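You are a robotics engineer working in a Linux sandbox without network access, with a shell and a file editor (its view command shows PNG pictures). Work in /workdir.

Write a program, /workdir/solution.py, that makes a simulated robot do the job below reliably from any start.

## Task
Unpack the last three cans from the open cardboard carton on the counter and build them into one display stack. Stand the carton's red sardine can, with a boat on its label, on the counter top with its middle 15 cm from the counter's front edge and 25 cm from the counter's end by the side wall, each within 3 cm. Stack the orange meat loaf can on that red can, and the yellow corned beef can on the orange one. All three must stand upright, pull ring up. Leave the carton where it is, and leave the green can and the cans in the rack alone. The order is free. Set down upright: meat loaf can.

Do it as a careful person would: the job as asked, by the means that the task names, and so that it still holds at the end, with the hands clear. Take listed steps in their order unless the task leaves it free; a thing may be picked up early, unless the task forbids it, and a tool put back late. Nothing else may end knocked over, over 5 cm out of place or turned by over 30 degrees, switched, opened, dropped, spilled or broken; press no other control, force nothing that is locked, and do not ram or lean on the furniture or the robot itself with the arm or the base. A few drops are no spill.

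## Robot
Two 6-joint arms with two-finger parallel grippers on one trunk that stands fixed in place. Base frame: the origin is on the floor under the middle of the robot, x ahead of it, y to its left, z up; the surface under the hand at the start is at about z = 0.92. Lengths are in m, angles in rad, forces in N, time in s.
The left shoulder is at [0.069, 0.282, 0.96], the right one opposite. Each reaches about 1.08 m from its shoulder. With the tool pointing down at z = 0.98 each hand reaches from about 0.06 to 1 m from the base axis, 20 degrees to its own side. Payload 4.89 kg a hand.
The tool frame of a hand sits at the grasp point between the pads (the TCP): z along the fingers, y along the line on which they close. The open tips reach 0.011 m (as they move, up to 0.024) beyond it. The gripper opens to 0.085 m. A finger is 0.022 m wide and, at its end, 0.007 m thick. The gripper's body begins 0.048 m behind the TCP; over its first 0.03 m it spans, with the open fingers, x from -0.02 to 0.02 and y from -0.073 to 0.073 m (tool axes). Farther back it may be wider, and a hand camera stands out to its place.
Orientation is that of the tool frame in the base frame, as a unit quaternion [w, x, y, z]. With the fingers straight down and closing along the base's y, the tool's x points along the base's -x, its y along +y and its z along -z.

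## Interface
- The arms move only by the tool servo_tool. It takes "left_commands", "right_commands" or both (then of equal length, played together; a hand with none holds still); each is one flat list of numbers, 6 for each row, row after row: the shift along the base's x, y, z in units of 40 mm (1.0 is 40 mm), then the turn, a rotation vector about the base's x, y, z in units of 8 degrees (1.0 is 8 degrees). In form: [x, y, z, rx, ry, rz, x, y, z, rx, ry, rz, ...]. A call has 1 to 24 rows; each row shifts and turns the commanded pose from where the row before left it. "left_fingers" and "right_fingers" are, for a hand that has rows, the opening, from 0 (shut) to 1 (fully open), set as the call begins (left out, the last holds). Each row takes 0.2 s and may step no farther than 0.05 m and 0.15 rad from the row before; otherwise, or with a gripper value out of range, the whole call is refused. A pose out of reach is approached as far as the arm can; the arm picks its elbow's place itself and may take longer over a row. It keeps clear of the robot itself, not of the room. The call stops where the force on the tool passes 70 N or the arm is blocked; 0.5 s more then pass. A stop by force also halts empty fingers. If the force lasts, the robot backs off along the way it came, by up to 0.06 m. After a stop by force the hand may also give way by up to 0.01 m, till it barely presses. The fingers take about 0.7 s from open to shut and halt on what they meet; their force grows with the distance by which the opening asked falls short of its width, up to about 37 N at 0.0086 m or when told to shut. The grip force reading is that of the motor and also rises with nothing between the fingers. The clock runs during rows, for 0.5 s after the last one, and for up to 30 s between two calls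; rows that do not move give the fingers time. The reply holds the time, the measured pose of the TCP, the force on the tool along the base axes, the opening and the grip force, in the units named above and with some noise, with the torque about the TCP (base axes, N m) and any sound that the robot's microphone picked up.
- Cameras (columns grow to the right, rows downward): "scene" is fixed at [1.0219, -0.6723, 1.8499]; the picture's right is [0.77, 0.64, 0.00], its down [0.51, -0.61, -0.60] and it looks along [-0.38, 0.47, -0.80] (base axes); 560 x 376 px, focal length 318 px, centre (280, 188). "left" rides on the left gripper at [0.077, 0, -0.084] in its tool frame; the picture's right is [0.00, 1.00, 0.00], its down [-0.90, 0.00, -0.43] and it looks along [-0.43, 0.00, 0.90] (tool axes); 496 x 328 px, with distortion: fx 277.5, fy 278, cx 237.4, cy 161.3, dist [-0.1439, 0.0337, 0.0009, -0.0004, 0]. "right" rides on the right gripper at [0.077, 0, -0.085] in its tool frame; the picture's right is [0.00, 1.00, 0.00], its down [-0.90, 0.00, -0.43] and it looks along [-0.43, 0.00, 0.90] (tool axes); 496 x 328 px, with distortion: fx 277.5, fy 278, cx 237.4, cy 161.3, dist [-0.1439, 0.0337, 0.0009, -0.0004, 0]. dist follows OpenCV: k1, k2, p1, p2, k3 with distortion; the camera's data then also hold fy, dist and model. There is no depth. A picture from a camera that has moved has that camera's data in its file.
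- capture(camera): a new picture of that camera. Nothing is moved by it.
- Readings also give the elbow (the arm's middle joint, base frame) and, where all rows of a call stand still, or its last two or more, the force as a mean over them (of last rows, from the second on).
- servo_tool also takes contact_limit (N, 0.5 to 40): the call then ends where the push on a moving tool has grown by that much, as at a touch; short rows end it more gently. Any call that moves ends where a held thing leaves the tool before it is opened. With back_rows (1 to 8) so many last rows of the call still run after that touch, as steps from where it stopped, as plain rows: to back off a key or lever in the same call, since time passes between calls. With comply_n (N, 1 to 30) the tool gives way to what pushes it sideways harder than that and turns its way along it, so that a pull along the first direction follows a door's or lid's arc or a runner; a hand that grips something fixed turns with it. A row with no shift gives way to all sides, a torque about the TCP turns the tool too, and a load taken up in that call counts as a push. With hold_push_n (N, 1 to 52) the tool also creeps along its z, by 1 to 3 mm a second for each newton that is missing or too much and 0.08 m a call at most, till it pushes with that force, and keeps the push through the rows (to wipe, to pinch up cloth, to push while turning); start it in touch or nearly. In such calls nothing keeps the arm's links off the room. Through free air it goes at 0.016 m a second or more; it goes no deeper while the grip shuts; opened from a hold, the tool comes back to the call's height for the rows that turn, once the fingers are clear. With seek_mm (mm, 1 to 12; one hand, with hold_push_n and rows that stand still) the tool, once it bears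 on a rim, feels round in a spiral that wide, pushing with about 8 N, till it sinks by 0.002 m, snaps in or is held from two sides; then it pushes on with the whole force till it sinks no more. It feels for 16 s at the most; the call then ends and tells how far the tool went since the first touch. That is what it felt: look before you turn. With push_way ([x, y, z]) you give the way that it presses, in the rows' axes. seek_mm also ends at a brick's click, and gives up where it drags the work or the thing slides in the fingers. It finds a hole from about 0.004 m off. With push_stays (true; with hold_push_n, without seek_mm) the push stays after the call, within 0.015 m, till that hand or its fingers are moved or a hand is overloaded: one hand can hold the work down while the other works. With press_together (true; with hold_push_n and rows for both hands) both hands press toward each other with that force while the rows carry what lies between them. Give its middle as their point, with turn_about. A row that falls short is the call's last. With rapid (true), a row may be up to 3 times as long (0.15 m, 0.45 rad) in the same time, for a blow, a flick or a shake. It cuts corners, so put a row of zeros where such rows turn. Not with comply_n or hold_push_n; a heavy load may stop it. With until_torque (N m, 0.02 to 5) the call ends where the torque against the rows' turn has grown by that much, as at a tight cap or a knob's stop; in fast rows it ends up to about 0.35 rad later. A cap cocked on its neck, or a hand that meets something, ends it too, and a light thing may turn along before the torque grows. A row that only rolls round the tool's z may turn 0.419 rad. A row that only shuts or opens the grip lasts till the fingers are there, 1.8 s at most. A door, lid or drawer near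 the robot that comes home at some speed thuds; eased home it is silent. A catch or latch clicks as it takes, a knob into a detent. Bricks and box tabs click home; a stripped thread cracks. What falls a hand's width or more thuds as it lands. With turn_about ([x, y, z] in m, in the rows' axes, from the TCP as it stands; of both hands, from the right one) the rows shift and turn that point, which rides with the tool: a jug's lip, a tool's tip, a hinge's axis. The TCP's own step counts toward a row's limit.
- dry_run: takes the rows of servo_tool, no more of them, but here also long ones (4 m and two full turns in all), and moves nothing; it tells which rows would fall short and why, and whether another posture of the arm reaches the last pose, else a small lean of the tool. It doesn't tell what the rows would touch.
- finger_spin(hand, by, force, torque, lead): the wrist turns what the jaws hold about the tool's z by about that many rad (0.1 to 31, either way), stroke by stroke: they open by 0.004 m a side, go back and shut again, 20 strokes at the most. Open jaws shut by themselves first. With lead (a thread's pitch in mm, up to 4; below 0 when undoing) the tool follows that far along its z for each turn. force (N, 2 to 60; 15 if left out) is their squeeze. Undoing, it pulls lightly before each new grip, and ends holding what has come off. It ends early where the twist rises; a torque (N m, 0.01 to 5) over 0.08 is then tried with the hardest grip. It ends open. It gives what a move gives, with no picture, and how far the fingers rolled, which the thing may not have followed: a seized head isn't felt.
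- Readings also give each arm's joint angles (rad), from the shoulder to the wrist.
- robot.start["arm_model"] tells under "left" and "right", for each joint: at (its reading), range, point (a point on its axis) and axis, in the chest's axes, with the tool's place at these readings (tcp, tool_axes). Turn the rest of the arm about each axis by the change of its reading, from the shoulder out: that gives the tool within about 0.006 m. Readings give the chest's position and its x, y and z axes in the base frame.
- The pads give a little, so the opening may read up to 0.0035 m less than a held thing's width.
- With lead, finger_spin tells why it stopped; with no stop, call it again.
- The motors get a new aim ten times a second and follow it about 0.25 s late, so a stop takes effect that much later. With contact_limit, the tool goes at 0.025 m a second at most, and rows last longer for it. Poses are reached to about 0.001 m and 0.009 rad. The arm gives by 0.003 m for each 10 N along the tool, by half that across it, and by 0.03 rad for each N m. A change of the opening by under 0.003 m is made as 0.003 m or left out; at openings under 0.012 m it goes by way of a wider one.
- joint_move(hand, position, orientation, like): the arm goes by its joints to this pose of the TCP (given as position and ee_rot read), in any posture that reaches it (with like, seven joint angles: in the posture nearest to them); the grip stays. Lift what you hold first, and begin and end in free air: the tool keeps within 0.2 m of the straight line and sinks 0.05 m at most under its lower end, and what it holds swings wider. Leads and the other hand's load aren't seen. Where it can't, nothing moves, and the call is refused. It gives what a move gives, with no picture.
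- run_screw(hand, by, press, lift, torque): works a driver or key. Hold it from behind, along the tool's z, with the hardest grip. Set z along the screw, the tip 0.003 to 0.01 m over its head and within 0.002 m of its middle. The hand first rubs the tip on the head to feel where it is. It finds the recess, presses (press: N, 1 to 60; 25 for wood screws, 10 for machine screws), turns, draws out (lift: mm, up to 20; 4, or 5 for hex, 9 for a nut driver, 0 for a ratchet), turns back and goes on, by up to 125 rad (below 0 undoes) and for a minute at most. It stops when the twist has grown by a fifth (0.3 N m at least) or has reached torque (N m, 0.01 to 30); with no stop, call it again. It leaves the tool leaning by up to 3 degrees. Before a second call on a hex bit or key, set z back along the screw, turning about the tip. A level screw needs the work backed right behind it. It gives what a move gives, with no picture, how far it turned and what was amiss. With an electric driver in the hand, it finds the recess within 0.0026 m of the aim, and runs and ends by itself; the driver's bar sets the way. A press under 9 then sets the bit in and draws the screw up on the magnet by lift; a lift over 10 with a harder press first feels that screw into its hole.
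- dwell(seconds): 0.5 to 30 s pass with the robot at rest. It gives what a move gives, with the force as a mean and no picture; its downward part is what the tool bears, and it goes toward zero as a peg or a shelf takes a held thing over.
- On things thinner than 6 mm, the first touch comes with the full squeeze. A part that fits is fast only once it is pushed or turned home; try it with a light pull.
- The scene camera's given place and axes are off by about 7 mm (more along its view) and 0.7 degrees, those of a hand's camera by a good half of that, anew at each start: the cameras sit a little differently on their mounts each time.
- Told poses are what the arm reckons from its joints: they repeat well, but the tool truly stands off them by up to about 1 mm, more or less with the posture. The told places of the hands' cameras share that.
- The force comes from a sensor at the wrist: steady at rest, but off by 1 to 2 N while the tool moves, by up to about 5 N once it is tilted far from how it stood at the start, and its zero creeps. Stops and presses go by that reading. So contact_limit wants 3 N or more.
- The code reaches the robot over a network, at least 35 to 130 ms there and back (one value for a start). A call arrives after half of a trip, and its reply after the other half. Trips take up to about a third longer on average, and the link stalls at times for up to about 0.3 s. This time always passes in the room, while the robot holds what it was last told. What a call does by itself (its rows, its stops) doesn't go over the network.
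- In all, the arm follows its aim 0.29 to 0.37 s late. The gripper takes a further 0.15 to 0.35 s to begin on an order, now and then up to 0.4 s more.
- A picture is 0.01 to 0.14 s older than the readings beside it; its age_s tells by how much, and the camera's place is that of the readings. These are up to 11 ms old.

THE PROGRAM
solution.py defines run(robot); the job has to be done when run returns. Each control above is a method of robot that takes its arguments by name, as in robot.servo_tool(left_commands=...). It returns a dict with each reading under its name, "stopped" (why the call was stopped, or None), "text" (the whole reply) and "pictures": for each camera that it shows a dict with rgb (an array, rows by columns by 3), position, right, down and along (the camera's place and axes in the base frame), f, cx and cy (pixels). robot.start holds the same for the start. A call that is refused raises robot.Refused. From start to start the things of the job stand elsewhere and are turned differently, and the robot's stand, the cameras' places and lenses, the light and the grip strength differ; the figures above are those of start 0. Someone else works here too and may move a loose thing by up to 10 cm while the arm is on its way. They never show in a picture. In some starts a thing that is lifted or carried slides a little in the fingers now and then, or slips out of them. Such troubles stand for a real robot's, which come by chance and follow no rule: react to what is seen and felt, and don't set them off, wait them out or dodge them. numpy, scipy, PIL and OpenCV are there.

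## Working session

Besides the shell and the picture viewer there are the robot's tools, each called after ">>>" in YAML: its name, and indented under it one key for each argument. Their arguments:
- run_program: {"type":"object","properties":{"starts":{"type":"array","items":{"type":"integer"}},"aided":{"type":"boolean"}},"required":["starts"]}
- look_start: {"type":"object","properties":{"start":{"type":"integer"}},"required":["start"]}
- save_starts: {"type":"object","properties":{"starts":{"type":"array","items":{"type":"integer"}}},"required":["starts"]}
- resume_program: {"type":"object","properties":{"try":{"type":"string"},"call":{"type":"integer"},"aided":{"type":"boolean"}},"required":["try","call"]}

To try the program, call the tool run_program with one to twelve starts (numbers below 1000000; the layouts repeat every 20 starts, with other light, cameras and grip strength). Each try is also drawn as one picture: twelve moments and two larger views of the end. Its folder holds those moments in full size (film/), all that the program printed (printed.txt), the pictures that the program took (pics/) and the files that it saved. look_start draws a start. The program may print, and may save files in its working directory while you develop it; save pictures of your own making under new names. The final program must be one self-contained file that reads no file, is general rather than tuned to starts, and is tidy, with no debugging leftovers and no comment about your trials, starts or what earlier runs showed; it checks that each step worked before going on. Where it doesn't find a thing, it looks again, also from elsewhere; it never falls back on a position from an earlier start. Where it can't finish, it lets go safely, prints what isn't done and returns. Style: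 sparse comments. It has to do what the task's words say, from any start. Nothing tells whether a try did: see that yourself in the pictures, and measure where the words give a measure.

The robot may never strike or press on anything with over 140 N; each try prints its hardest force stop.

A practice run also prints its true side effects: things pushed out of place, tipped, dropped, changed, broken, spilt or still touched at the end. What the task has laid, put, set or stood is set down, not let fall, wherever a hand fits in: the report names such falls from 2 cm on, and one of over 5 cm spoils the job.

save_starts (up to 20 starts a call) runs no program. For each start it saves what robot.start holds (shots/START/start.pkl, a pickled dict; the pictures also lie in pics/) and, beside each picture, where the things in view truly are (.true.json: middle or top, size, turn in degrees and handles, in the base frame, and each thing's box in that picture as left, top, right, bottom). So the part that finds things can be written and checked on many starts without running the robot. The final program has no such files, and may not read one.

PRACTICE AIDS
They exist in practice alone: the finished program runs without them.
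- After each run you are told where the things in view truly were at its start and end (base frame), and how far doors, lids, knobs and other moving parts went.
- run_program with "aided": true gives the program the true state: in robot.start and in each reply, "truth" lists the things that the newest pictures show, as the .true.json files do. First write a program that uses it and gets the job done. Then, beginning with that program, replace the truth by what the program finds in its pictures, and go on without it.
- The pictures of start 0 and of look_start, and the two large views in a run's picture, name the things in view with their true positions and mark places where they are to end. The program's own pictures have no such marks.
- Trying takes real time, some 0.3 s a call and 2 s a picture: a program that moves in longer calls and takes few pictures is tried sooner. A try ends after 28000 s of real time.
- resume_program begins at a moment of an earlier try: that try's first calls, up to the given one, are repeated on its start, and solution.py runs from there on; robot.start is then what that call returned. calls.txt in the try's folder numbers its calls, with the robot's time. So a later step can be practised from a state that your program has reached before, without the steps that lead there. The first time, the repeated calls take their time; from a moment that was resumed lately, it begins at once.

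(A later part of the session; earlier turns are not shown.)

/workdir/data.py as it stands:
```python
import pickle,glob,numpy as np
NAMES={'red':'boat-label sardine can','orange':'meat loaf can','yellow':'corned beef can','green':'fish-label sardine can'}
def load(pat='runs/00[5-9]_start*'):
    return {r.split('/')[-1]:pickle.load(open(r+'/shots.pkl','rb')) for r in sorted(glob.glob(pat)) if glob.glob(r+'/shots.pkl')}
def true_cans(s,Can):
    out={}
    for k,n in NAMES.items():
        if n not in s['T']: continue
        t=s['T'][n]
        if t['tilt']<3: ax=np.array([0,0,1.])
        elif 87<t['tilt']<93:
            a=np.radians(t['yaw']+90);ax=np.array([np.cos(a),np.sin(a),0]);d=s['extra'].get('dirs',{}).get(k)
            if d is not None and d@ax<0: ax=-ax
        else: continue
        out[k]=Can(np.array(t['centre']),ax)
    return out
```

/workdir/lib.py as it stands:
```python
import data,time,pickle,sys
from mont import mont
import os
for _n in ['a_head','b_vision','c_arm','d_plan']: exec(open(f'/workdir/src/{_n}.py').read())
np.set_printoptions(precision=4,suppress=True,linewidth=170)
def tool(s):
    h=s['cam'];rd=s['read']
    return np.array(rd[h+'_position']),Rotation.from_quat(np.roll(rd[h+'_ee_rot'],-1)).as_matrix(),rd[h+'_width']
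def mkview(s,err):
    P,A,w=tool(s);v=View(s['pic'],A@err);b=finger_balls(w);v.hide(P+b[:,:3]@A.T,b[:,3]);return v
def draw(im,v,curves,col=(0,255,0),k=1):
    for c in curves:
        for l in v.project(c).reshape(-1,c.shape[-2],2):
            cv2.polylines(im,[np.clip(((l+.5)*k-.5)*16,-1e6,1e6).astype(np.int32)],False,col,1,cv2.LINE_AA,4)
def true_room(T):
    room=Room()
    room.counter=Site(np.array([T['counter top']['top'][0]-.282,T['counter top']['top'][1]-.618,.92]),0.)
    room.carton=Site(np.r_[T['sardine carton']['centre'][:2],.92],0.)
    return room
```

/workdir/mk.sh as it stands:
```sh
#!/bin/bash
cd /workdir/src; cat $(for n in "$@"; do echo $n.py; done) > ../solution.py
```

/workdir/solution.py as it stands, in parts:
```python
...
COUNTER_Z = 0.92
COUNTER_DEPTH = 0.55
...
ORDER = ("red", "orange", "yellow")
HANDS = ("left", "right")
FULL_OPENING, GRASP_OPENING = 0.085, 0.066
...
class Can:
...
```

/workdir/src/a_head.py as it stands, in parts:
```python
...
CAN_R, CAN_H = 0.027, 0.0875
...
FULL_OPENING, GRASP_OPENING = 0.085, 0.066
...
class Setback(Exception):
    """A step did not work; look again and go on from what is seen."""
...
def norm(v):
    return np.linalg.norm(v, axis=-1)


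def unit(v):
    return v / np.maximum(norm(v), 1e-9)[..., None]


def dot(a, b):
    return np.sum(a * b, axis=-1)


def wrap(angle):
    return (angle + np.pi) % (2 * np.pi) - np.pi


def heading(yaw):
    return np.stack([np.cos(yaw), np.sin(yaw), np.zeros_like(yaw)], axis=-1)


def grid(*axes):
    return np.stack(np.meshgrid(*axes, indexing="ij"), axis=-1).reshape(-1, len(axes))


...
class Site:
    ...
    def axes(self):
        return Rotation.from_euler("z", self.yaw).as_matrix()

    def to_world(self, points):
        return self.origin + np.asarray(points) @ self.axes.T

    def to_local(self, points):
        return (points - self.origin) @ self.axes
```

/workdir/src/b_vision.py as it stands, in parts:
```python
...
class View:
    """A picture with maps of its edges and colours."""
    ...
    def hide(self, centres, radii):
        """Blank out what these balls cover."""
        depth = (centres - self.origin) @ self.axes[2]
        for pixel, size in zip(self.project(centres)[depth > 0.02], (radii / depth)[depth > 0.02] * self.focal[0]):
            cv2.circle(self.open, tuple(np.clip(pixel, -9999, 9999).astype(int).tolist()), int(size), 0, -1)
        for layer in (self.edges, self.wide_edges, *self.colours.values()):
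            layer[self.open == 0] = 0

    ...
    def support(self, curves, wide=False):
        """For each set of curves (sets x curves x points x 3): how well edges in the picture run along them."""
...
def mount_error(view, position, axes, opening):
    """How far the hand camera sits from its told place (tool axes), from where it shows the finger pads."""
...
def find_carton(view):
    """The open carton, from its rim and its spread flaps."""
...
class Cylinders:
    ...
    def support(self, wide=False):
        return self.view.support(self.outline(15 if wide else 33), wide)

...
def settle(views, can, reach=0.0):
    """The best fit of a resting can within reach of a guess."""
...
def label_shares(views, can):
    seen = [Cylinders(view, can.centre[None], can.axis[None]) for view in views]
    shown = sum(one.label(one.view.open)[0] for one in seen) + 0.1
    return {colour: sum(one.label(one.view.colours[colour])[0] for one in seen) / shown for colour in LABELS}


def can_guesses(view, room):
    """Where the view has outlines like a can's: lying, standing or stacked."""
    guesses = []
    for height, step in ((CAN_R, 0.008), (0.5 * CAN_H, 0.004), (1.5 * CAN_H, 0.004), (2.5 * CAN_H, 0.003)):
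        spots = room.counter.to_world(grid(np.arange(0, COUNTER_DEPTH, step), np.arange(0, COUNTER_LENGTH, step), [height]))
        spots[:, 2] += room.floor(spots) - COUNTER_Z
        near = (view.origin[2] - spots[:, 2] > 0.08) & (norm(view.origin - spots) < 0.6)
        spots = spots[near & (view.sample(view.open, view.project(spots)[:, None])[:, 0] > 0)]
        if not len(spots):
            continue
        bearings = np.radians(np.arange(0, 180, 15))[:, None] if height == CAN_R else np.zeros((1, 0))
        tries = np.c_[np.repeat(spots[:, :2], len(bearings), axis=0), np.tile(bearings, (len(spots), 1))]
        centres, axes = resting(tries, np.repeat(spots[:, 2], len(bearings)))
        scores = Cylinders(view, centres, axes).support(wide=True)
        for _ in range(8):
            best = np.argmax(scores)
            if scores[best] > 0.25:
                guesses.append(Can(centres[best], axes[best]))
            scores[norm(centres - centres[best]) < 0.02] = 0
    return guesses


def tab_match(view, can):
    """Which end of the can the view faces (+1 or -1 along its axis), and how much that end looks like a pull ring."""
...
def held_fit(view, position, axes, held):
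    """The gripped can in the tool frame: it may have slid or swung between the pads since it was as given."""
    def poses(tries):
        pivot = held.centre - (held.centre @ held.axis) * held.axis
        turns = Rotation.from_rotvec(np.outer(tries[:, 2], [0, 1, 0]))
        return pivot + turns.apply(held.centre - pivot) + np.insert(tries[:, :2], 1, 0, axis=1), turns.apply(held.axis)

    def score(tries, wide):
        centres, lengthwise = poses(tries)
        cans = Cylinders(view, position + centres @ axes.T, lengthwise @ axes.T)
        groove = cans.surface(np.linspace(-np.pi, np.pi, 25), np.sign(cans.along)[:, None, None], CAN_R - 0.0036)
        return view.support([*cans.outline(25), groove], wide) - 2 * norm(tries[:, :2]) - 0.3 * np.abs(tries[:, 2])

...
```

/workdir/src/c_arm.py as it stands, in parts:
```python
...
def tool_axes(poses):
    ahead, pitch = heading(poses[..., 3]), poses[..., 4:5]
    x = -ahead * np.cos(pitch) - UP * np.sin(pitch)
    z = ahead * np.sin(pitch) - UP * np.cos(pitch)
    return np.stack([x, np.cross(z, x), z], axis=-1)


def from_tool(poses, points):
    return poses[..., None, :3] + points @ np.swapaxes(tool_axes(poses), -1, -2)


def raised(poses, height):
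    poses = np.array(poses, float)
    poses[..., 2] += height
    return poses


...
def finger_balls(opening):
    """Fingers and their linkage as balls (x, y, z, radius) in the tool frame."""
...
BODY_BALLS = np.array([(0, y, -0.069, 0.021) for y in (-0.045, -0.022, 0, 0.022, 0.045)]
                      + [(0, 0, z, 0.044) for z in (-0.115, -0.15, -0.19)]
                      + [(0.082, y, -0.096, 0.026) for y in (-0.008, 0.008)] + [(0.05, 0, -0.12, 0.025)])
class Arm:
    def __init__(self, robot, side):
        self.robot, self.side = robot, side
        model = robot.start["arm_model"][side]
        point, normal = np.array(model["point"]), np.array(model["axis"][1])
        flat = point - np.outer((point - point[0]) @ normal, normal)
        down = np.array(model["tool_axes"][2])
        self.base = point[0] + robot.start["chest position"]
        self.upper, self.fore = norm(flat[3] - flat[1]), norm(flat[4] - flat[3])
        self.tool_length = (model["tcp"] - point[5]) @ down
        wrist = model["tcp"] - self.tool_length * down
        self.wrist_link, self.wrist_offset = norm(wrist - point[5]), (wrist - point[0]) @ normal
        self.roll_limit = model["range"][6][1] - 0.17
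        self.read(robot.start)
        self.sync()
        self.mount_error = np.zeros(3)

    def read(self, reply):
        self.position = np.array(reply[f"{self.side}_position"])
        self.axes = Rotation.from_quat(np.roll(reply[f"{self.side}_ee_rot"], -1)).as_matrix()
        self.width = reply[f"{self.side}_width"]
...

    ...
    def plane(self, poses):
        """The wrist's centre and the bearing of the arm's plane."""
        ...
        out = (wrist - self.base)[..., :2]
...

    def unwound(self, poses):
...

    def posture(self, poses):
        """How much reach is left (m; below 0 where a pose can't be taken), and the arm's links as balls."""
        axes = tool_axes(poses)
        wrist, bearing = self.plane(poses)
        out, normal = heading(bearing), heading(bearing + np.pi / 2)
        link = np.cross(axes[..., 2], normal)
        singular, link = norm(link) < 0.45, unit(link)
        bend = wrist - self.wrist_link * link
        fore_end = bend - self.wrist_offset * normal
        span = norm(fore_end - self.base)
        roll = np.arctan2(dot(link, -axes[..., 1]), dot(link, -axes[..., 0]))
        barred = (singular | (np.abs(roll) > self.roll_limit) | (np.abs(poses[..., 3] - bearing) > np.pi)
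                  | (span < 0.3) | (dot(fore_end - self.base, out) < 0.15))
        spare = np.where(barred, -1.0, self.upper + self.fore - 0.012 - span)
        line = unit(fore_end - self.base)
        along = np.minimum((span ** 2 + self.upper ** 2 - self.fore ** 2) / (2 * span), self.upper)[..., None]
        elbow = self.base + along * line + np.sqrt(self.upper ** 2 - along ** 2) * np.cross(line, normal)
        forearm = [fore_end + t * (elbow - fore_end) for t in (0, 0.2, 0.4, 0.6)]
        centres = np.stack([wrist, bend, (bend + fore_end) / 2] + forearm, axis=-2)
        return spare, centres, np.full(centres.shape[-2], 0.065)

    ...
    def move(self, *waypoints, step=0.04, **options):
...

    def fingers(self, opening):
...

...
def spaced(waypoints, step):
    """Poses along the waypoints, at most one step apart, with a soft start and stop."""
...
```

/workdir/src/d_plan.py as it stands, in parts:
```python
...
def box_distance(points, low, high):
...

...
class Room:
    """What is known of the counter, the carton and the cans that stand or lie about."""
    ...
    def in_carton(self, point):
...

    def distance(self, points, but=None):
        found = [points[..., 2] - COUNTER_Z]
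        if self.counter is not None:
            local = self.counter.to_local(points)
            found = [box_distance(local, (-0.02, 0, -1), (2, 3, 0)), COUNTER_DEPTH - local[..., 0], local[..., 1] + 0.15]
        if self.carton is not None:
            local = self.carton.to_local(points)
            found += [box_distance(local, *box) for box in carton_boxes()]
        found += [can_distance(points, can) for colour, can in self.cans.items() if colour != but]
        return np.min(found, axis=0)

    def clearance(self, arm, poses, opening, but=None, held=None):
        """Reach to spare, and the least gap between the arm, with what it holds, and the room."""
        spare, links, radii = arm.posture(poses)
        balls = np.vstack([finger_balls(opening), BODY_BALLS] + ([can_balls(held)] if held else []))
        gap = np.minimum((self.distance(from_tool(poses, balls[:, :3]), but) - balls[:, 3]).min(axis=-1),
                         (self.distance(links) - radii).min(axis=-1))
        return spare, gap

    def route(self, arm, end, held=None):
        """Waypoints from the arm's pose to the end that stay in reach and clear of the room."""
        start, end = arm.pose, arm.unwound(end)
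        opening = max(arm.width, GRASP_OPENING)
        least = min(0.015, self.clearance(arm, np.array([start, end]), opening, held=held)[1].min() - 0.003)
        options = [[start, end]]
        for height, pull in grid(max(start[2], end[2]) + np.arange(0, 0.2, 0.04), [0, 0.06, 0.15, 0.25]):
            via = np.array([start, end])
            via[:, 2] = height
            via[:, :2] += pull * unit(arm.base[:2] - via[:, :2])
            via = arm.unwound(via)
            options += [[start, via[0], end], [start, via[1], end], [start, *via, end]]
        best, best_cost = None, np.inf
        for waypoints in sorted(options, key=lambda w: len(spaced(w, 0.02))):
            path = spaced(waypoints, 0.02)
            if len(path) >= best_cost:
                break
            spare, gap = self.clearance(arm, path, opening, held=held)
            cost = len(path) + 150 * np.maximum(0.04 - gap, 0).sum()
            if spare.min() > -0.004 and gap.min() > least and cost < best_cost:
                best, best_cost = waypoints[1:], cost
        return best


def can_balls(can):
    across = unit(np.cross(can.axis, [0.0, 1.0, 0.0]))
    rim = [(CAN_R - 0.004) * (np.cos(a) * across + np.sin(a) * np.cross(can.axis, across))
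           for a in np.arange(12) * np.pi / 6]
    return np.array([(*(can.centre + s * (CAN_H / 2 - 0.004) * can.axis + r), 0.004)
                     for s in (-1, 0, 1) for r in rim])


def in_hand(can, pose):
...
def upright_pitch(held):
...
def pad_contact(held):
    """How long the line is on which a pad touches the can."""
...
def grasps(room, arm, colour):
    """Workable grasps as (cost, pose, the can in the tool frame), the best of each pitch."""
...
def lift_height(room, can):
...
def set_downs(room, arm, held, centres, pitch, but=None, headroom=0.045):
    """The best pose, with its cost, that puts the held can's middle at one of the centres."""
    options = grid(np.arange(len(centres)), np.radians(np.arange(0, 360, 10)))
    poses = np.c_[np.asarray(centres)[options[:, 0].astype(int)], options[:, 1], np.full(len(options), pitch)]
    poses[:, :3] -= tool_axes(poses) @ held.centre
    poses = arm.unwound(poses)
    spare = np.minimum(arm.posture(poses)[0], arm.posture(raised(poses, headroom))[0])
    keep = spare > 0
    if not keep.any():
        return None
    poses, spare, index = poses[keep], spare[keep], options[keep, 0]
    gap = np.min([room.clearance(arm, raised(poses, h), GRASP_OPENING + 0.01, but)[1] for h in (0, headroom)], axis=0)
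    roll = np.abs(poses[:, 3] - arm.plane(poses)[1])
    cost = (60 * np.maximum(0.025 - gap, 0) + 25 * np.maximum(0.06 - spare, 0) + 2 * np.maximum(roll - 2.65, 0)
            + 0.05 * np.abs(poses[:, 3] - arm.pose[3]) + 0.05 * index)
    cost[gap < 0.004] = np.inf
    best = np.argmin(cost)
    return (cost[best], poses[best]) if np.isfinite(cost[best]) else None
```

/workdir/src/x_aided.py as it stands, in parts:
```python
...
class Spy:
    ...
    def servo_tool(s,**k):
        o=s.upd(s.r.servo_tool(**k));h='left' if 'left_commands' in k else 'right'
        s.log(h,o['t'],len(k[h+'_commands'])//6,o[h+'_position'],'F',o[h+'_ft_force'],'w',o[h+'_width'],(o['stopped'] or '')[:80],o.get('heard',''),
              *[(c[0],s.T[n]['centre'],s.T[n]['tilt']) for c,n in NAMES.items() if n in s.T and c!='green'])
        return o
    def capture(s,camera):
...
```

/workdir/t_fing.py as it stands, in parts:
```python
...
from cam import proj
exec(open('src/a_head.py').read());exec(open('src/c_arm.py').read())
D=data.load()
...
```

```bash
cd /workdir && python3 - <<'E'
s=open('src/b_vision.py').read()
s=s.replace('''- 2 * norm(tries[:, :2]) - 0.3 * np.abs(tries[:, 2])''','''- 1.5 * norm(tries[:, :2]) - 10 * np.abs(tries[:, :2] @ level) - 0.3 * np.abs(tries[:, 2])''')
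s=s.replace('''    def poses(tries):
        pivot = held.centre - (held.centre @ held.axis) * held.axis
''','''    pivot = held.centre - (held.centre @ held.axis) * held.axis
    level = np.array([axes[2, 2], -axes[2, 0]])

    def poses(tries):
''')
s=s.replace('''    return guesses
''','''    guesses = [settle([view], can) for can in guesses]
    return [can for can in guesses if support(view, can) > 0.4]


def overlapping(one, other):
    reach = np.linspace(-1, 1, 5)[:, None] * (CAN_H / 2 - CAN_R)
    return norm((one.centre + reach * one.axis)[:, None] - (other.centre + reach * other.axis)).min() < 2 * CAN_R - 0.008


def name_cans(views, guesses):
    """The guesses that the views bear out, by the colour of their labels."""
    fits = [(np.array([support(view, can) for view in views]), can) for can in guesses]
    found, taken = {}, []
    for edges, can in sorted(fits, key=lambda fit: -np.sum(np.maximum(fit[0] - 0.25, 0) ** 2)):
        if any(overlapping(can, other) for other in taken):
            continue
        showing = [view for view, edge in zip(views, edges) if edge > 0.33]
        shares = label_shares(showing, can)
        second, colour = sorted(shares, key=shares.get)[-2:]
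        if shares[colour] > max(0.25, 2 * shares[second]) and edges.max() + shares[colour] / 2 > 0.68:
            if colour not in found:
                found[colour] = settle(showing, can)
                taken.append(can)
        elif edges.max() > 0.6:
            taken.append(can)
    return found
''')
open('src/b_vision.py','w').write(s)

s=open('src/c_arm.py').read()
s=s.replace('''        self.mount_error = np.zeros(3)
''','''        self.home = np.array([HOME[0], np.copysign(HOME[1], self.base[1]), HOME[2], 0, 0])
        self.mount, self.mount_quality = np.zeros(3), 0.0

    def view(self, picture=None):
        """What the hand camera sees, with the empty fingers blanked out."""
        if picture is None:
            reply = self.robot.capture(camera=self.side)
            self.read(reply)
            picture = reply["pictures"][self.side]
        if self.mount_quality < 0.62 and self.width > GRASP_OPENING - 0.003:
            mount, quality = mount_error(View(picture), self.position, self.axes, self.width)
            if quality > max(self.mount_quality, 0.45):
                self.mount, self.mount_quality = mount, quality
        view = View(picture, self.axes @ self.mount)
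        if not self.holding:
            balls = finger_balls(self.width)
            view.hide(self.position + balls[:, :3] @ self.axes.T, balls[:, 3])
        return view
''')
s=s.replace('''        singular, link = norm(link) < 0.45, unit(link)
''','''        twist, link = norm(link), unit(link)
''')
s=s.replace('''        barred = (singular | (np.abs(roll) > self.roll_limit) | (np.abs(poses[..., 3] - bearing) > np.pi)
                  | (span < 0.3) | (dot(fore_end - self.base, out) < 0.15))
        spare = np.where(barred, -1.0, self.upper + self.fore - 0.012 - span)
''','''        turned = poses[..., 3] - bearing
        roll = turned + wrap(roll - turned)
        spare = np.min([self.upper + self.fore - 0.012 - span, span - 0.3, dot(fore_end - self.base, out) - 0.15,
                        0.3 * (twist - 0.45), 0.2 * (self.roll_limit - np.abs(roll))], axis=0)
''')
s=s.replace('''        roll = np.arctan2(dot(link, -axes[..., 1]), dot(link, -axes[..., 0]))''','''        roll = np.arctan2(dot(link, -axes[..., 1]), dot(link, -axes[..., 0]))''')
open('src/c_arm.py','w').write(s)
s=open('src/a_head.py').read()
s=s.replace('''UP = ''','''HOME = (0.38, 0.44, 1.25)
CAMERA_PLACE, CAMERA_ALONG, CAMERA_TILT = np.array([0.077, 0, -0.084]), np.array([-0.43, 0, 0.903]), np.radians(25.5)
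UP = ''')
open('src/a_head.py','w').write(s)
E
python3 t_held.py
cat > t_roll.py <<'E'
from lib import *
d=pickle.load(open('shots/0/start.pkl','rb'))
class R: start=d
a=Arm(R,'left');print(a.roll_limit,d['arm_model']['left']['range'])
for yaw in (-2.5,-1,0,1,2.5):
    poses=np.array([[.6,.2,1.1,yaw,-.4]]);axes=tool_axes(poses);w,b=a.plane(poses);link=unit(np.cross(axes[...,2],heading(b+np.pi/2)))
    print(yaw-b,np.arctan2(dot(link,-axes[...,1]),dot(link,-axes[...,0])),a.posture(poses)[0])
E
python3 t_roll.py
```

```text
007_start2 7 look red [-2.11 -5.16 -5.33  0.37] -25.0
007_start5 25 down yellow [-4.86 -3.15 -1.99  0.57] -25.0
007_start8 7 look red [-2.87 -3.36 -3.61  0.76] -25.0
008_start30 22 heldtilt red [-7.55 -3.52  0.    0.59] 10.0
[[-7.55 -4.94 -0.7   1.55  3.24]
 [-5.16 -2.34 -0.17  1.24  2.3 ]
 [-5.33 -2.02  0.    1.85  2.59]
 [ 0.37  0.49  0.61  0.76  0.79]]
0.05499562621116638
2.8843300000000003 [[-2.96706, 2.96706], [-1.65806, 1.95477], [0.0, 0.0], [0.03491, 2.86234], [-1.15192, 4.76475], [-2.96706, 2.96706], [-3.05433, 3.05433]]
[-2.2136] [-2.2535] [0.1262]
[-0.7347] [-0.6941] [0.1266]
[0.133] [0.1226] [0.1116]
[1.0114] [0.9737] [0.1482]
[2.5631] [2.6001] [0.0568]
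```

```bash
cd /workdir && python3 - <<'E'
s=open('src/d_plan.py').read()
a=s.index('    def clearance(');b=s.index('def can_balls')
s=s[:a]+'''    def clearance(self, arm, poses, opening, but=None, held=None):
        """Reach to spare, and the least gap between the arm, with what it holds, and the room or the resting arm."""
        spare, links, radii = arm.posture(poses)
        balls = np.vstack([finger_balls(opening), BODY_BALLS] + ([can_balls(held)] if held else []))
        hand = from_tool(poses, balls[:, :3])
        gap = np.minimum((self.distance(hand, but) - balls[:, 3]).min(axis=-1), (self.distance(links) - radii).min(axis=-1))
        mirror = [1, -np.sign(arm.home[1]), 1]
        resting_arm = ((0, HOME[1] - 0.1, HOME[2] - 0.03), (HOME[0] + 0.08, 1, 2))
        across = np.minimum(box_distance(hand * mirror, *resting_arm).min(axis=-1) - 0.04,
                            (box_distance(links * mirror, *resting_arm) - radii).min(axis=-1))
        return spare, np.minimum(gap, across)

    def route(self, arm, end, held=None):
        """Waypoints from the arm's pose to the end that stay in reach and clear of the room."""
        start, end = arm.pose, arm.unwound(end)
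        opening = max(arm.width, GRASP_OPENING)
        spare, gap = self.clearance(arm, np.array([start, end]), opening, held=held)
        least_spare, least_gap = min(spare[0], 0) - 0.004, min(0.015, gap.min() - 0.003)
        options = [[start, end]]
        for height, pull in grid(max(start[2], end[2]) + np.arange(0, 0.2, 0.04), [0, 0.06, 0.15, 0.25]):
            via = np.array([start, end])
            via[:, 2] = height
            via[:, :2] += pull * unit(arm.base[:2] - via[:, :2])
            options += [[start, via[0], end], [start, via[1], end], [start, *via, end]]
        for middle in grid([0.5, 0.65], arm.base[1] + np.array([-0.25, 0, 0.15]), [1.25, 1.35], [0.0], [0.0]):
            options += [[start, raised(start, rise), middle, raised(end, rise), end] for rise in (0.02, 0.1)]
        best, best_cost = None, np.inf
        for waypoints in sorted(options, key=lambda w: len(spaced(w, 0.02))):
            path = spaced(waypoints, 0.02)
            if len(path) >= best_cost:
                break
            spare, gap = self.clearance(arm, path, opening, held=held)
            cost = len(path) + 150 * np.maximum(0.04 - gap, 0).sum()
            if spare.min() > least_spare and gap.min() > least_gap and cost < best_cost:
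                best, best_cost = waypoints[1:], cost
        return best

    def free_spots(self, but):
        """Places on the counter where a can may wait, with room around them for the hand."""
        spots = self.counter.to_world(grid([0.12, 0.18, 0.24], np.arange(0.1, COUNTER_LENGTH - 0.1, 0.06), [0.0]))
        gaps = np.min([self.distance(spots + height * UP, but, top=False) for height in (0.03, 0.09)], axis=0)
        return spots[(gaps > 0.1) & (norm(spots - self.goal) > 0.13)]


'''+s[b:]
s=s.replace('''    def distance(self, points, but=None):
        found = [points[..., 2] - COUNTER_Z]
        if self.counter is not None:
            local = self.counter.to_local(points)
            found = [box_distance(local, (-0.02, 0, -1), (2, 3, 0)), COUNTER_DEPTH - local[..., 0], local[..., 1] + 0.15]
''','''    def distance(self, points, but=None, top=True):
        found = [points[..., 2] - COUNTER_Z]
        if self.counter is not None:
            local = self.counter.to_local(points)
            found = [COUNTER_DEPTH - local[..., 0], local[..., 1] + 0.15]
            found += [box_distance(local, (-0.02, 0, -1), (2, 3, 0))] if top else []
''')
s=s.replace('''    roll = np.abs(poses[:, 3] - arm.plane(poses)[1])
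    cost = (60 * np.maximum(0.025 - gap, 0) + 25 * np.maximum(0.06 - spare, 0) + 2 * np.maximum(roll - 2.65, 0)
''','''    cost = (60 * np.maximum(0.025 - gap, 0) + 25 * np.maximum(0.06 - spare, 0)
''')
s=s.rstrip()+'''


def viewing_poses(arm, target, tilt, distance, bearings):
    """Poses that aim the hand camera at the target, tilted so far from straight down."""
    poses = np.c_[np.zeros((len(bearings), 3)), bearings, np.full(len(bearings), tilt - CAMERA_TILT)]
    poses[:, :3] = target - tool_axes(poses) @ (CAMERA_PLACE + distance * CAMERA_ALONG)
    return arm.unwound(poses)
'''
open('src/d_plan.py','w').write(s)
E
cat > src/e_job.py <<'E'


# The job

@dataclass
class Transfer:
    arm: Arm
    grasp: np.ndarray
    held: Can
    spots: np.ndarray
    turn: float


class Job:
    def __init__(self, robot):
        self.robot = robot
        self.room = Room()
        self.arms = [Arm(robot, side) for side in HANDS]
        self.arm = self.arms[0]
        self.load = None
        self.trouble = None
        self.setbacks = 0

    # Moving and looking

    def travel(self, arm, pose):
        held = self.load[1] if self.load else None
        waypoints = self.room.route(arm, pose, held)
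        if waypoints is None:
            raise Setback("no clear way for the arm")
        self.arm = arm
        expect_free(arm.move(*waypoints, step=0.03 if held else 0.04))

    def rest(self, but=None):
        for arm in sorted(self.arms, key=lambda arm: arm is not self.arm):
            if arm is not but and norm(arm.pose - arm.home) > 0.01:
                self.travel(arm, arm.home)

    def go(self, arm, pose):
        self.rest(but=arm)
        self.travel(arm, pose)

    def look_at(self, target, tilt, distance, bearing=0.0, leeway=180):
        """A view of the target from about this bearing, or None where neither hand gets there."""
        turns = np.radians(sorted(range(-leeway, leeway + 1, 15), key=abs))
        for arm in sorted(self.arms, key=lambda arm: arm is not self.arm):
            poses = viewing_poses(arm, target, np.radians(tilt), distance, bearing + turns)
            spare, gap = self.room.clearance(arm, poses, FULL_OPENING)
            for pose in poses[(spare > 0.01) & (gap > 0.025)][:3]:
                if self.room.route(arm, pose) is not None:
                    self.go(arm, pose)
                    return arm.view()
        return None

    def find_site(self, name, arm, first_view, finder, least, places):
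        site, quality = finder(first_view)
        for place in places:
            if quality >= least:
                break
            self.go(arm, np.array([*place, 0, 0]))
            site, quality = finder(arm.view())
        if quality < least:
            raise Setback(f"the {name} was not found")
        return site

    def find_sites(self):
        left, right = self.arms
        pictures = self.robot.start["pictures"] if not self.setbacks else {}
        views = [arm.view(pictures.get(arm.side)) for arm in self.arms]
        self.room.counter = self.find_site("counter's corner", right, views[1], find_counter, 1.4,
                                           [right.home[:3], (0.45, -0.33, 1.3), (0.5, -0.2, 1.3), (0.38, -0.25, 1.3)])
        self.room.carton = self.find_site("carton", left, views[0], find_carton, 0.52,
                                          [(0.55, 0.2, 1.3), (0.65, 0.1, 1.3), (0.6, 0.4, 1.3), (0.5, 0.0, 1.3)])

    def viewpoints(self):
        """Where to look for the cans, the likeliest places first: (target, tilt, distance, bearing)."""
        room, side = self.room, self.room.counter.yaw + np.pi / 2
        into_carton = [(room.carton.to_world([-0.01, y, 0]), 5, 0.4, 0.0) for y in (0.09, -0.09)]
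        at_stack = [(room.goal + 1.5 * CAN_H * UP, 40, 0.34, bearing) for bearing in (-side, 0.0)]
        points = into_carton + at_stack
        if self.trouble is not None:
            spot = np.r_[self.trouble[:2], COUNTER_Z]
            first = [(spot + [0, 0.09, 0], 5, 0.42, 0.0)] if norm(spot - room.goal) < 0.15 else []
            points = first + points if not room.in_carton(spot) else points
        points += [(room.counter.to_world([x, y, 0]), 5, 0.42, 0.0) for y in (0.4, 0.12, 0.95) for x in (0.12, 0.36)]
        points += [(room.carton.to_world([0, -sign * 0.16, 0.03]), 60, 0.3, sign * side) for sign in (1, -1)]
        points += [(room.carton.to_world([x, 0, 0]), 5, 0.36, 0.0) for x in (-0.14, 0.1)]
        return points

    def survey(self, viewpoints):
        """Look around until all three cans are found, and further the more has gone wrong."""
        room, views, guesses, found = self.room, [], [], {}
        for viewpoint in viewpoints:
            view = self.look_at(*viewpoint)
            if view is None:
                continue
            carton, quality = find_carton(view)
            if quality > 0.68:
                room.carton = carton
            views.append(view)
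            guesses += can_guesses(view, room)
            found = name_cans(views, guesses)
            room.cans.update(found)
            if all(colour in found for colour in ORDER) and len(views) >= 2 + self.setbacks // 3:
                break
        room.cans = {colour: can for colour, can in room.cans.items() if colour in found or colour not in ORDER}
        for colour in found:
            if room.cans[colour].standing and not self.covered(colour):
                self.read_ends(views, room.cans[colour])

    @staticmethod
    def read_ends(views, can):
        """Point the can's axis at its pull ring, as far as the views show its ends."""
        matches = {1: [], -1: []}
        for view in views:
            end, match = tab_match(view, can)
            if match is not None and support(view, can) > 0.45:
                matches[end].append(match)
        if max(matches[-1], default=0.45) > max(matches[1], default=0.45):
            can.axis = -can.axis

    def confirm(self, view, can, reach):
        """The can as the view shows it near where it should be."""
        seen = settle([view], can, reach)
        if support(view, seen) < 0.42:
            raise Setback("a can is not where it should be")
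        if seen.standing:
            self.read_ends([view], seen)
        return seen

    # What to do next

    def covered(self, colour):
        can = self.room.cans[colour]
        return [other for other, above in self.room.cans.items()
                if norm(above.centre - can.centre - CAN_H * UP) < 1.3 * CAN_R]

    def built(self):
        """How many cans of the stack are in place, and where the next one is to stand."""
        spot, slack = self.room.goal, 0.018
        for level, colour in enumerate(ORDER):
            can = self.room.cans.get(colour)
            if can is None or can.axis[2] < 0.97 or norm(can.foot - spot) > slack:
                return level, spot
            spot, slack = can.top, 0.008
        return len(ORDER), spot

    def plan(self, colour, spots, turns=(0.0,), pitches=(-2, 2)):
        """The cheapest way to put a can on one of the spots: upright, or turned over by one of the turns."""
        best, best_cost = None, np.inf
        for arm in self.arms:
            for cost, pose, held in sorted(grasps(self.room, arm, colour), key=lambda grasp: grasp[0]):
                cost += 0.5 * (arm is not self.arms[0])
                for turn in turns:
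                    pitch = wrap(upright_pitch(held) + turn)
                    if cost < best_cost and pitches[0] <= pitch <= pitches[1]:
                        down = set_downs(self.room, arm, held, spots + rest_height(turn), pitch, colour)
                        if down and cost + down[0] < best_cost:
                            best, best_cost = Transfer(arm, pose, held, spots, turn), cost + down[0]
        return best

    def spare_spots(self, near, but):
        spots = self.room.free_spots(but)
        return spots[np.argsort(norm(spots - near))[:10]]

    def plan_aside(self, colour):
        spots = self.spare_spots(self.room.cans[colour].centre, colour)
        return self.plan(colour, spots) or self.plan(colour, spots, (np.pi / 2, -np.pi / 2))

    def find_ring(self, colour):
        can = self.room.cans[colour]
        bearing = np.arctan2(can.axis[1], can.axis[0])
        views = [self.look_at(end, 40, 0.24, towards, leeway=30)
                 for end, towards in ((can.foot, bearing), (can.top, bearing + np.pi))]
        views = [view for view in views if view]
        self.room.cans[colour] = can = settle(views, can, 0.008) if views else can
        self.read_ends(views, can)

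    def advance(self):
        """Make one move towards the finished stack."""
        level, spot = self.built()
        colour = ORDER[level]
        if colour not in self.room.cans:
            raise Setback(f"the {colour} can was not found")
        in_the_way = [other for other in ORDER[level + 1:] if other in self.room.cans
                      and norm((self.room.cans[other].centre - spot)[:2]) < 0.085]
        wanted, colour = colour, (in_the_way + [colour])[0]
        for _ in ORDER:
            colour = (self.covered(colour) + [colour])[0]
        if not self.room.cans[colour].standing:
            self.find_ring(colour)
        transfer = None
        if colour == wanted:
            transfer = self.plan(colour, spot[None], pitches=np.radians([-31, 11] if level else [-90, 90]))
        transfer = transfer or self.plan_aside(colour)
        if transfer is None:
            raise Setback(f"no way to take hold of the {colour} can")
        if self.pick(colour, transfer):
            self.place(transfer.spots, transfer.turn)

    # Handling

    def pick(self, colour, transfer):
        arm, room = transfer.arm, self.room
        planned = room.cans[colour]
        self.trouble = planned.centre
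        self.go(arm, raised(transfer.grasp, 0.07))
        room.cans[colour] = can = self.confirm(arm.view(), planned, 0.016)
        if norm(can.centre - planned.centre) > 0.008:
            raise Setback(f"the {colour} can has moved")
        if can.axis @ planned.axis < 0.995:
            return False
        grasp = transfer.grasp + np.r_[can.centre - planned.centre, 0, 0]
        arm.fingers(GRASP_OPENING)
        expect_free(arm.move(raised(grasp, 0.05), grasp, step=0.005, contact_limit=8))
        arm.fingers(0)
        if not arm.holding:
            raise Setback(f"the fingers missed the {colour} can")
        self.load = (colour, transfer.held)
        del room.cans[colour]
        expect_free(arm.move(raised(grasp, lift_height(room, can)), step=0.03))
        self.check_load()
        return True

    def check_load(self):
        """Follow the can where it has slid in the fingers; returns the view taken for that."""
        arm, (colour, held) = self.arm, self.load
        view = arm.view()
        if not arm.holding:
            raise Setback(f"the {colour} can slipped out")
        seen = held_fit(view, arm.position, arm.axes, held)
        up = arm.axes[2]
        slide = (seen.centre - held.centre) @ up
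        if norm(seen.foot - held.foot - slide * up) < 0.008:
            seen = Can(held.centre + min(slide, 0) * up, held.axis)
        self.load = (colour, seen)
        return view

    def set_down_pose(self, spots, turn):
        held = self.load[1]
        down = set_downs(self.room, self.arm, held, spots + rest_height(turn), wrap(upright_pitch(held) + turn))
        if down is None:
            raise Setback("no room to set the can down")
        return down[1]

    def place(self, spots, turn):
        arm, room, colour = self.arm, self.room, self.load[0]
        base = next((other for other, can in room.cans.items() if norm(can.top - spots[0]) < 0.01), None)
        pose = self.set_down_pose(spots, turn)
        spot = spots[np.argmin(norm(spots - from_tool(pose, self.load[1].centre)[0]))]
        self.trouble = spot
        over = raised(pose, 0.04)
        if base:
            over[:3] += 0.055 * heading(pose[3])
        high = raised(over, max(arm.pose[2] - over[2], 0))
        if arm.posture(high)[0] > 0:
            self.travel(arm, high)
        self.travel(arm, over)
        view = self.check_load()
        if base:
            room.cans[base] = self.confirm(view, room.cans[base], 0.016)
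            level, spot = self.built()
            if ORDER[level] != colour or pad_contact(self.load[1]) < 0.012:
                raise Setback("the stack or the grip is not as it should be")
        held = self.load[1]
        pose[4] = wrap(upright_pitch(held) + turn)
        pose[:3] = spot + rest_height(turn) - tool_axes(pose) @ held.centre
        expect_free(arm.move(raised(pose, 0.04), step=0.02))
        self.lower(pose, exact=base is not None)
        held = self.load[1]
        centre = np.r_[(arm.position + arm.axes @ held.centre)[:2], (spot + rest_height(turn))[2]]
        self.let_go()
        axis = unit(arm.axes @ held.axis * ([1, 1, 0] if turn else [0, 0, 1]))
        room.cans[colour] = Can(centre, axis)
        room.cans[colour] = self.confirm(arm.view(), room.cans[colour], 0.012)

    def lower(self, pose, exact):
        """Let the can down until what is under it bears it."""
        arm, before = self.arm, self.load[1]
        stop = arm.move(raised(pose, -0.012), step=0.003, contact_limit=4)
        if not arm.holding:
            raise Setback("the can slipped out")
        if stop is None:
            raise Setback("nothing bears the can")
        if arm.position[2] - pose[2] > 0.012:
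            self.check_load()
            miss = arm.position + arm.axes @ self.load[1].foot - from_tool(pose, before.foot)[0]
            if abs(miss[2]) > 0.012 or (exact and norm(miss[:2]) > 0.008):
                raise Setback("the can does not sit right")

    def let_go(self):
        arm = self.arm
        arm.fingers(GRASP_OPENING + 0.008)
        self.load = None
        expect_free(arm.move(raised(arm.pose, self.headroom(0.07)), step=0.02))
        arm.fingers(FULL_OPENING)

    def headroom(self, wanted):
        rises = np.arange(wanted, 0, -0.01)
        fits = self.arm.posture(raised(np.tile(self.arm.pose, (len(rises), 1)), rises))[0] > -0.005
        return rises[fits][0] if fits.any() else 0.0

    def recover(self):
        """Get the hand empty, open and clear after a setback."""
        arm = self.arm
        if self.load and arm.holding:
            expect_free(arm.move(raised(arm.pose, self.headroom(0.04)), step=0.02))
            self.check_load()
            spots, held = self.spare_spots(arm.position, None), self.load[1]
            turns = sorted((0.0, np.pi / 2, -np.pi / 2, np.pi), key=lambda turn: abs(wrap(upright_pitch(held) + turn)))
            self.place(spots, 0.0 if abs(upright_pitch(held)) < 0.9 else turns[0])
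            return
        if self.load:
            self.load, self.trouble = None, arm.position
        if arm.width < FULL_OPENING - 0.003:
            arm.fingers(max(arm.width, GRASP_OPENING))
            arm.move(raised(arm.pose, self.headroom(np.clip(1.12 - arm.pose[2], 0.06, 0.15))), step=0.02)
            arm.fingers(FULL_OPENING)
        self.robot.dwell(seconds=1.5)

    def give_up(self):
        """Set down whatever the hand still holds and draw back."""
        arm = self.arm
        try:
            if arm.holding:
                arm.move(raised(arm.pose, COUNTER_Z - arm.pose[2]), step=0.004, contact_limit=4)
                self.let_go()
            self.rest()
        except Setback as setback:
            print(f"Could not draw back: {setback}.")

    def work(self):
        if self.room.carton is None:
            self.find_sites()
        self.survey(self.viewpoints())
        for _ in range(10):
            if self.built()[0] == len(ORDER):
                break
            self.advance()
        stack_first = sorted(self.viewpoints(), key=lambda point: point[0][2] < COUNTER_Z + CAN_H)
        self.survey(stack_first)
        if self.built()[0] < len(ORDER):
            raise Setback("the stack is not as it should be")
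        self.rest()


def rest_height(turn):
    return UP * (CAN_R if abs(np.sin(turn)) > 0.5 else CAN_H / 2)


def expect_free(stop):
    if stop:
        raise Setback(stop.rstrip("."))


def run(robot):
    job = Job(robot)
    while job.setbacks < 12:
        try:
            if job.setbacks:
                job.recover()
            job.work()
            print("The three cans are stacked.")
            return
        except Setback as setback:
            job.setbacks += 1
            print(f"Setback: {setback}.")
    job.give_up()
    level = job.built()[0] if job.room.counter else 0
    print("Not done:", ", ".join(f"the {colour} can is not in the stack" for colour in ORDER[level:]) or "the last check")
E
cat > src/x_spy.py <<'E'


import pickle,time,traceback
NAMES={'red':'boat-label sardine can','orange':'meat loaf can','yellow':'corned beef can','green':'fish-label sardine can'}
class Spy:
    def __init__(s,r):
        s.r=r;s.start=r.start;s.Refused=r.Refused;s.T={};s.last=dict(r.start);s.shots=[];s.f=open('log.txt','w');s.tag='';s.extra={};s.upd(r.start)
    def log(s,*a): print(*a,file=s.f,flush=True)
    def upd(s,o):
        s.last.update(o)
        for t in o.get('truth',[]): s.T[t['name']]=t
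        return o
    def truth(s): return ' '.join('%s%s/%d'%(c[0],s.T[n]['centre'],s.T[n]['tilt']) for c,n in NAMES.items() if n in s.T and c!='green').replace(', ',',')
    def servo_tool(s,**k):
        o=s.upd(s.r.servo_tool(**k));h='left' if 'left_commands' in k else 'right'
        s.log('  ',h[0],o['t'],len(k[h+'_commands'])//6,np.round(o[h+'_position'],3),'F',o[h+'_ft_force'],'w',o[h+'_width'],(o['stopped'] or '')[:50],o.get('heard',''),s.truth())
        return o
    def capture(s,camera):
        import inspect
        o=s.upd(s.r.capture(camera=camera));tag='/'.join(f.function for f in inspect.stack()[2:4])
        s.shots.append(dict(pic=o['pictures'][camera],cam=camera,tag=tag,T=dict(s.T),extra=dict(s.extra),read={k:v for k,v in s.last.items() if k.startswith(('left_','right_'))}))
        s.log('   shot',len(s.shots)-1,tag)
        return o
    def dwell(s,**k): return s.upd(s.r.dwell(**k))
def _wrap(name):
    f=getattr(Job,name)
    def g(self,*a,**k):
        t0=time.process_time()
        try: r=f(self,*a,**k)
        except Setback as e: self.robot.log('!',name,e);raise
        cans=' '.join('%s%s%s'%(c[0],x.centre.round(3),x.axis.round(1)) for c,x in self.room.cans.items())
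        more={'plan':lambda:r and (r.arm.side,r.grasp.round(3),r.turn),'check_load':lambda:(self.load[1].centre.round(3),np.degrees(upright_pitch(self.load[1])).round(1)),'confirm':lambda:(r.centre.round(4),r.axis.round(2),round(support(a[0],r),2),tab_match(a[0],r)[1])}
        self.robot.log('#',name,'%.1fs'%(time.process_time()-t0),more[name]() if name in more else cans);return r
    setattr(Job,name,g)
for _n in ('survey','plan','check_load','confirm','find_ring','place','pick','recover','find_sites'): _wrap(_n)
_run=run
def run(robot):
    spy=Spy(robot)
    try: _run(spy)
    finally: pickle.dump(spy.shots,open('shots.pkl','wb'));print('t',spy.last['t'],'shots',len(spy.shots))
E
./mk.sh a_head b_vision c_arm d_plan e_job x_spy && python3 -c "import solution"
```

```text
(no output)
```

>>> run_program:
  starts: [0,1]
  aided: true

```text
start 0: the program crashed; ended at 6 s after 3 calls; force stops 0; side effects: none; picture: runs/009_start0/film.png
truly, at the start (base frame, m): boat-label sardine can middle [0.708, 0.075, 0.968], turned -90.0 degrees; counter top top [0.72, 0.15, 0.92], turned -90.0 degrees; meat loaf can middle [0.648, 0.15, 0.968], turned -90.0 degrees; corned beef can middle [0.708, 0.225, 0.968], turned -90.0 degrees; sardine carton left flap middle [0.678, 0.321, 1.017], turned to 186.0 degrees (shut 0.0, open 194.0); sardine carton front flap middle [0.566, 0.15, 0.983], turned to 248.0 degrees (shut 0.0, open 252.0); sardine carton right flap middle [0.678, -0.021, 1.017], turned to 186.0 degrees (shut 0.0, open 194.0); sardine carton middle [0.678, 0.15, 0.97], turned -90.0 degrees; cloth drawer middle [0.598, -0.141, 0.848], slid to 0.0 (shut 0.0, open 0.28); card drawer middle [0.598, 0.432, 0.848], slid to 0.0 (shut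 0.0, open 0.28)
truly, at the end (base frame, m): boat-label sardine can middle [0.708, 0.075, 0.968], turned -90.0 degrees; counter top top [0.72, 0.15, 0.92], turned -90.0 degrees; meat loaf can middle [0.648, 0.15, 0.968], turned -90.0 degrees; corned beef can middle [0.708, 0.225, 0.968], turned -90.0 degrees; sardine carton left flap middle [0.678, 0.321, 1.017], turned to 186.0 degrees (shut 0.0, open 194.0); sardine carton back flap middle [0.818, 0.15, 1.016], turned to 192.1 degrees (shut 0.0, open 196.0); sardine carton front flap middle [0.566, 0.15, 0.983], turned to 248.0 degrees (shut 0.0, open 252.0); sardine carton middle [0.678, 0.15, 0.97], turned -90.0 degrees; sardine carton right flap middle [0.678, -0.021, 1.017], turned to 186.0 degrees (shut 0.0, open 194.0)
truly, parts that move: sardine carton left flap turns from 0 (shut) to 194 (open) degrees: 186 at the start, 186 to 186 on the way, 186 at the end; sardine carton front flap turns from 0 (shut) to 252 (open) degrees: 248 at the start, 248 to 248 on the way, 248 at the end; sardine carton right flap turns from 0 (shut) to 194 (open) degrees: 186 at the start, 186 to 186 on the way, 186 at the end; cloth drawer slides from 0 (shut) to 280 (open) mm: 0 at the start, 0 to 0 on the way, 0 at the end; card drawer slides from 0 (shut) to 280 (open) mm: 0 at the start, 0 to 0 on the way, 0 at the end; sardine carton back flap turns from 0 (shut) to 196 (open) degrees: 192.1 at the start, 192.1 to 192.1 on the way, 192.1 at the end
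t 5.5 shots 1
Traceback (most recent call last):
  File "solution.py", line 1204, in run
    try: _run(spy)
         ~~~~^^^^^
  File "solution.py", line 1157, in run
    job.work()
    ~~~~~~~~^^
  File "solution.py", line 1130, in work
    self.survey(self.viewpoints())
    ~~~~~~~~~~~^^^^^^^^^^^^^^^^^^^
  File "solution.py", line 1194, in g
    try: r=f(self,*a,**k)
           ~^^^^^^^^^^^^^
  File "solution.py", line 889, in survey
    view = self.look_at(*viewpoint)
  File "solution.py", line 847, in look_at
    return arm.view()
           ~~~~~~~~^^
  File "solution.py", line 498, in view
    self.read(reply)
    ~~~~~~~~~^^^^^^^
  File "solution.py", line 511, in read
    self.position = np.array(reply[f"{self.side}_position"])
                             ~~~~~^^^^^^^^^^^^^^^^^^^^^^^^^
KeyError: 'left_position'

start 1: the program crashed; ended at 6 s after 3 calls; force stops 0; side effects: none; picture: runs/009_start1/film.png
truly, at the start (base frame, m): boat-label sardine can middle [0.65, 0.093, 0.968], turned -90.0 degrees; counter top top [0.67, 0.15, 0.92], turned -90.0 degrees; meat loaf can middle [0.59, 0.168, 0.968], turned -90.0 degrees; corned beef can middle [0.65, 0.243, 0.968], turned -90.0 degrees; sardine carton right flap middle [0.62, -0.003, 1.017], turned to 186.0 degrees (shut 0.0, open 194.0); sardine carton front flap middle [0.508, 0.168, 0.983], turned to 248.0 degrees (shut 0.0, open 252.0); sardine carton left flap middle [0.62, 0.338, 1.017], turned to 186.0 degrees (shut 0.0, open 194.0); cloth drawer middle [0.548, -0.141, 0.848], slid to 0.0 (shut 0.0, open 0.28); sardine carton middle [0.62, 0.168, 0.97], turned -90.0 degrees; fish-label sardine can middle [0.77, -0.162, 0.964], turned -90.0 degrees; sardine carton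 back flap middle [0.76, 0.168, 1.016], turned to 192.1 degrees (shut 0.0, open 196.0)
truly, at the end (base frame, m): boat-label sardine can middle [0.65, 0.093, 0.968], turned -90.0 degrees; counter top top [0.67, 0.15, 0.92], turned -90.0 degrees; meat loaf can middle [0.59, 0.168, 0.968], turned -90.0 degrees; corned beef can middle [0.65, 0.243, 0.968], turned -90.0 degrees; sardine carton left flap middle [0.62, 0.338, 1.017], turned to 186.0 degrees (shut 0.0, open 194.0); sardine carton front flap middle [0.508, 0.168, 0.983], turned to 248.0 degrees (shut 0.0, open 252.0); card drawer middle [0.548, 0.432, 0.848], slid to 0.0 (shut 0.0, open 0.28)
truly, parts that move: sardine carton right flap turns from 0 (shut) to 194 (open) degrees: 186 at the start, 186 to 186 on the way, 186 at the end; sardine carton front flap turns from 0 (shut) to 252 (open) degrees: 248 at the start, 248 to 248 on the way, 248 at the end; sardine carton left flap turns from 0 (shut) to 194 (open) degrees: 186 at the start, 186 to 186 on the way, 186 at the end; cloth drawer slides from 0 (shut) to 280 (open) mm: 0 at the start, 0 to 0 on the way, 0 at the end; sardine carton back flap turns from 0 (shut) to 196 (open) degrees: 192.1 at the start, 192.1 to 192.1 on the way, 192.1 at the end; card drawer slides from 0 (shut) to 280 (open) mm: 0 at the start, 0 to 0 on the way, 0 at the end
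t 5.6 shots 1
Traceback (most recent call last):
  File "solution.py", line 1204, in run
    try: _run(spy)
         ~~~~^^^^^
  File "solution.py", line 1157, in run
    job.work()
    ~~~~~~~~^^
  File "solution.py", line 1129, in work
    self.find_sites()
    ~~~~~~~~~~~~~~~^^
  File "solution.py", line 1194, in g
    try: r=f(self,*a,**k)
           ~^^^^^^^^^^^^^
  File "solution.py", line 865, in find_sites
    self.room.counter = self.find_site("counter's corner", right, views[1], find_counter, 1.4,
                        ~~~~~~~~~~~~~~^^^^^^^^^^^^^^^^^^^^^^^^^^^^^^^^^^^^^^^^^^^^^^^^^^^^^^^^
  File "solution.py", line 856, in find_site
    site, quality = finder(arm.view())
                           ~~~~~~~~^^
  File "solution.py", line 498, in view
    self.read(reply)
    ~~~~~~~~~^^^^^^^
  File "solution.py", line 511, in read
    self.position = np.array(reply[f"{self.side}_position"])
                             ~~~~~^^^^^^^^^^^^^^^^^^^^^^^^^
KeyError: 'right_position'
```

```bash
cd /workdir && python3 - <<'E'
s=open('src/c_arm.py').read()
s=s.replace('''        if picture is None:
            reply = self.robot.capture(camera=self.side)
            self.read(reply)
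            picture = reply["pictures"][self.side]
''','''        picture = picture or self.robot.capture(camera=self.side)["pictures"][self.side]
''')
open('src/c_arm.py','w').write(s)
E
./mk.sh a_head b_vision c_arm d_plan e_job x_spy; wc -l src/*.py
```

```text
   85 src/a_head.py
  349 src/b_vision.py
  161 src/c_arm.py
  197 src/d_plan.py
  370 src/e_job.py
   97 src/x_aided.py
   40 src/x_spy.py
   40 src/x_topple.py
 1339 total
```

>>> run_program:
  starts: [1]
  aided: true

```text
start 1: the program ran to its end; ended at 127 s after 63 calls; force stops 0; side effects: none; picture: runs/010_start1/film.png
truly, at the start (base frame, m): boat-label sardine can middle [0.65, 0.093, 0.968], turned -90.0 degrees; counter top top [0.67, 0.15, 0.92], turned -90.0 degrees; meat loaf can middle [0.59, 0.168, 0.968], turned -90.0 degrees; corned beef can middle [0.65, 0.243, 0.968], turned -90.0 degrees; sardine carton right flap middle [0.62, -0.003, 1.017], turned to 186.0 degrees (shut 0.0, open 194.0); sardine carton front flap middle [0.508, 0.168, 0.983], turned to 248.0 degrees (shut 0.0, open 252.0); sardine carton left flap middle [0.62, 0.338, 1.017], turned to 186.0 degrees (shut 0.0, open 194.0); cloth drawer middle [0.548, -0.141, 0.848], slid to 0.0 (shut 0.0, open 0.28); sardine carton middle [0.62, 0.168, 0.97], turned -90.0 degrees; fish-label sardine can middle [0.77, -0.162, 0.964], turned -90.0 degrees; sardine carton back flap middle [0.76, 0.168, 1.016], turned to 192.1 degrees (shut 0.0, open 196.0)
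truly, at the end (base frame, m): boat-label sardine can middle [0.538, -0.217, 0.964], turned -110.0 degrees; counter top top [0.67, 0.15, 0.92], turned -90.0 degrees; meat loaf can middle [0.539, -0.219, 1.051], turned -50.0 degrees; corned beef can middle [0.541, -0.217, 1.139], turned 140.0 degrees; sardine carton left flap middle [0.62, 0.338, 1.017], turned to 186.0 degrees (shut 0.0, open 194.0); sardine carton front flap middle [0.509, 0.168, 0.983], turned to 248.0 degrees (shut 0.0, open 252.0)
truly, parts that move: sardine carton right flap turns from 0 (shut) to 194 (open) degrees: 186 at the start, 186 to 186 on the way, 186 at the end; sardine carton front flap turns from 0 (shut) to 252 (open) degrees: 248 at the start, 248 to 248 on the way, 248 at the end; sardine carton left flap turns from 0 (shut) to 194 (open) degrees: 186 at the start, 186 to 186 on the way, 186 at the end; cloth drawer slides from 0 (shut) to 280 (open) mm: 0 at the start, 0 to 0 on the way, 0 at the end; sardine carton back flap turns from 0 (shut) to 196 (open) degrees: 192.1 at the start, 192.1 to 192.1 on the way, 192.1 at the end; card drawer slides from 0 (shut) to 280 (open) mm: 0 at the start, 0 to 0 on the way, 0 at the end
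The three cans are stacked.
t 127.2 shots 17
```

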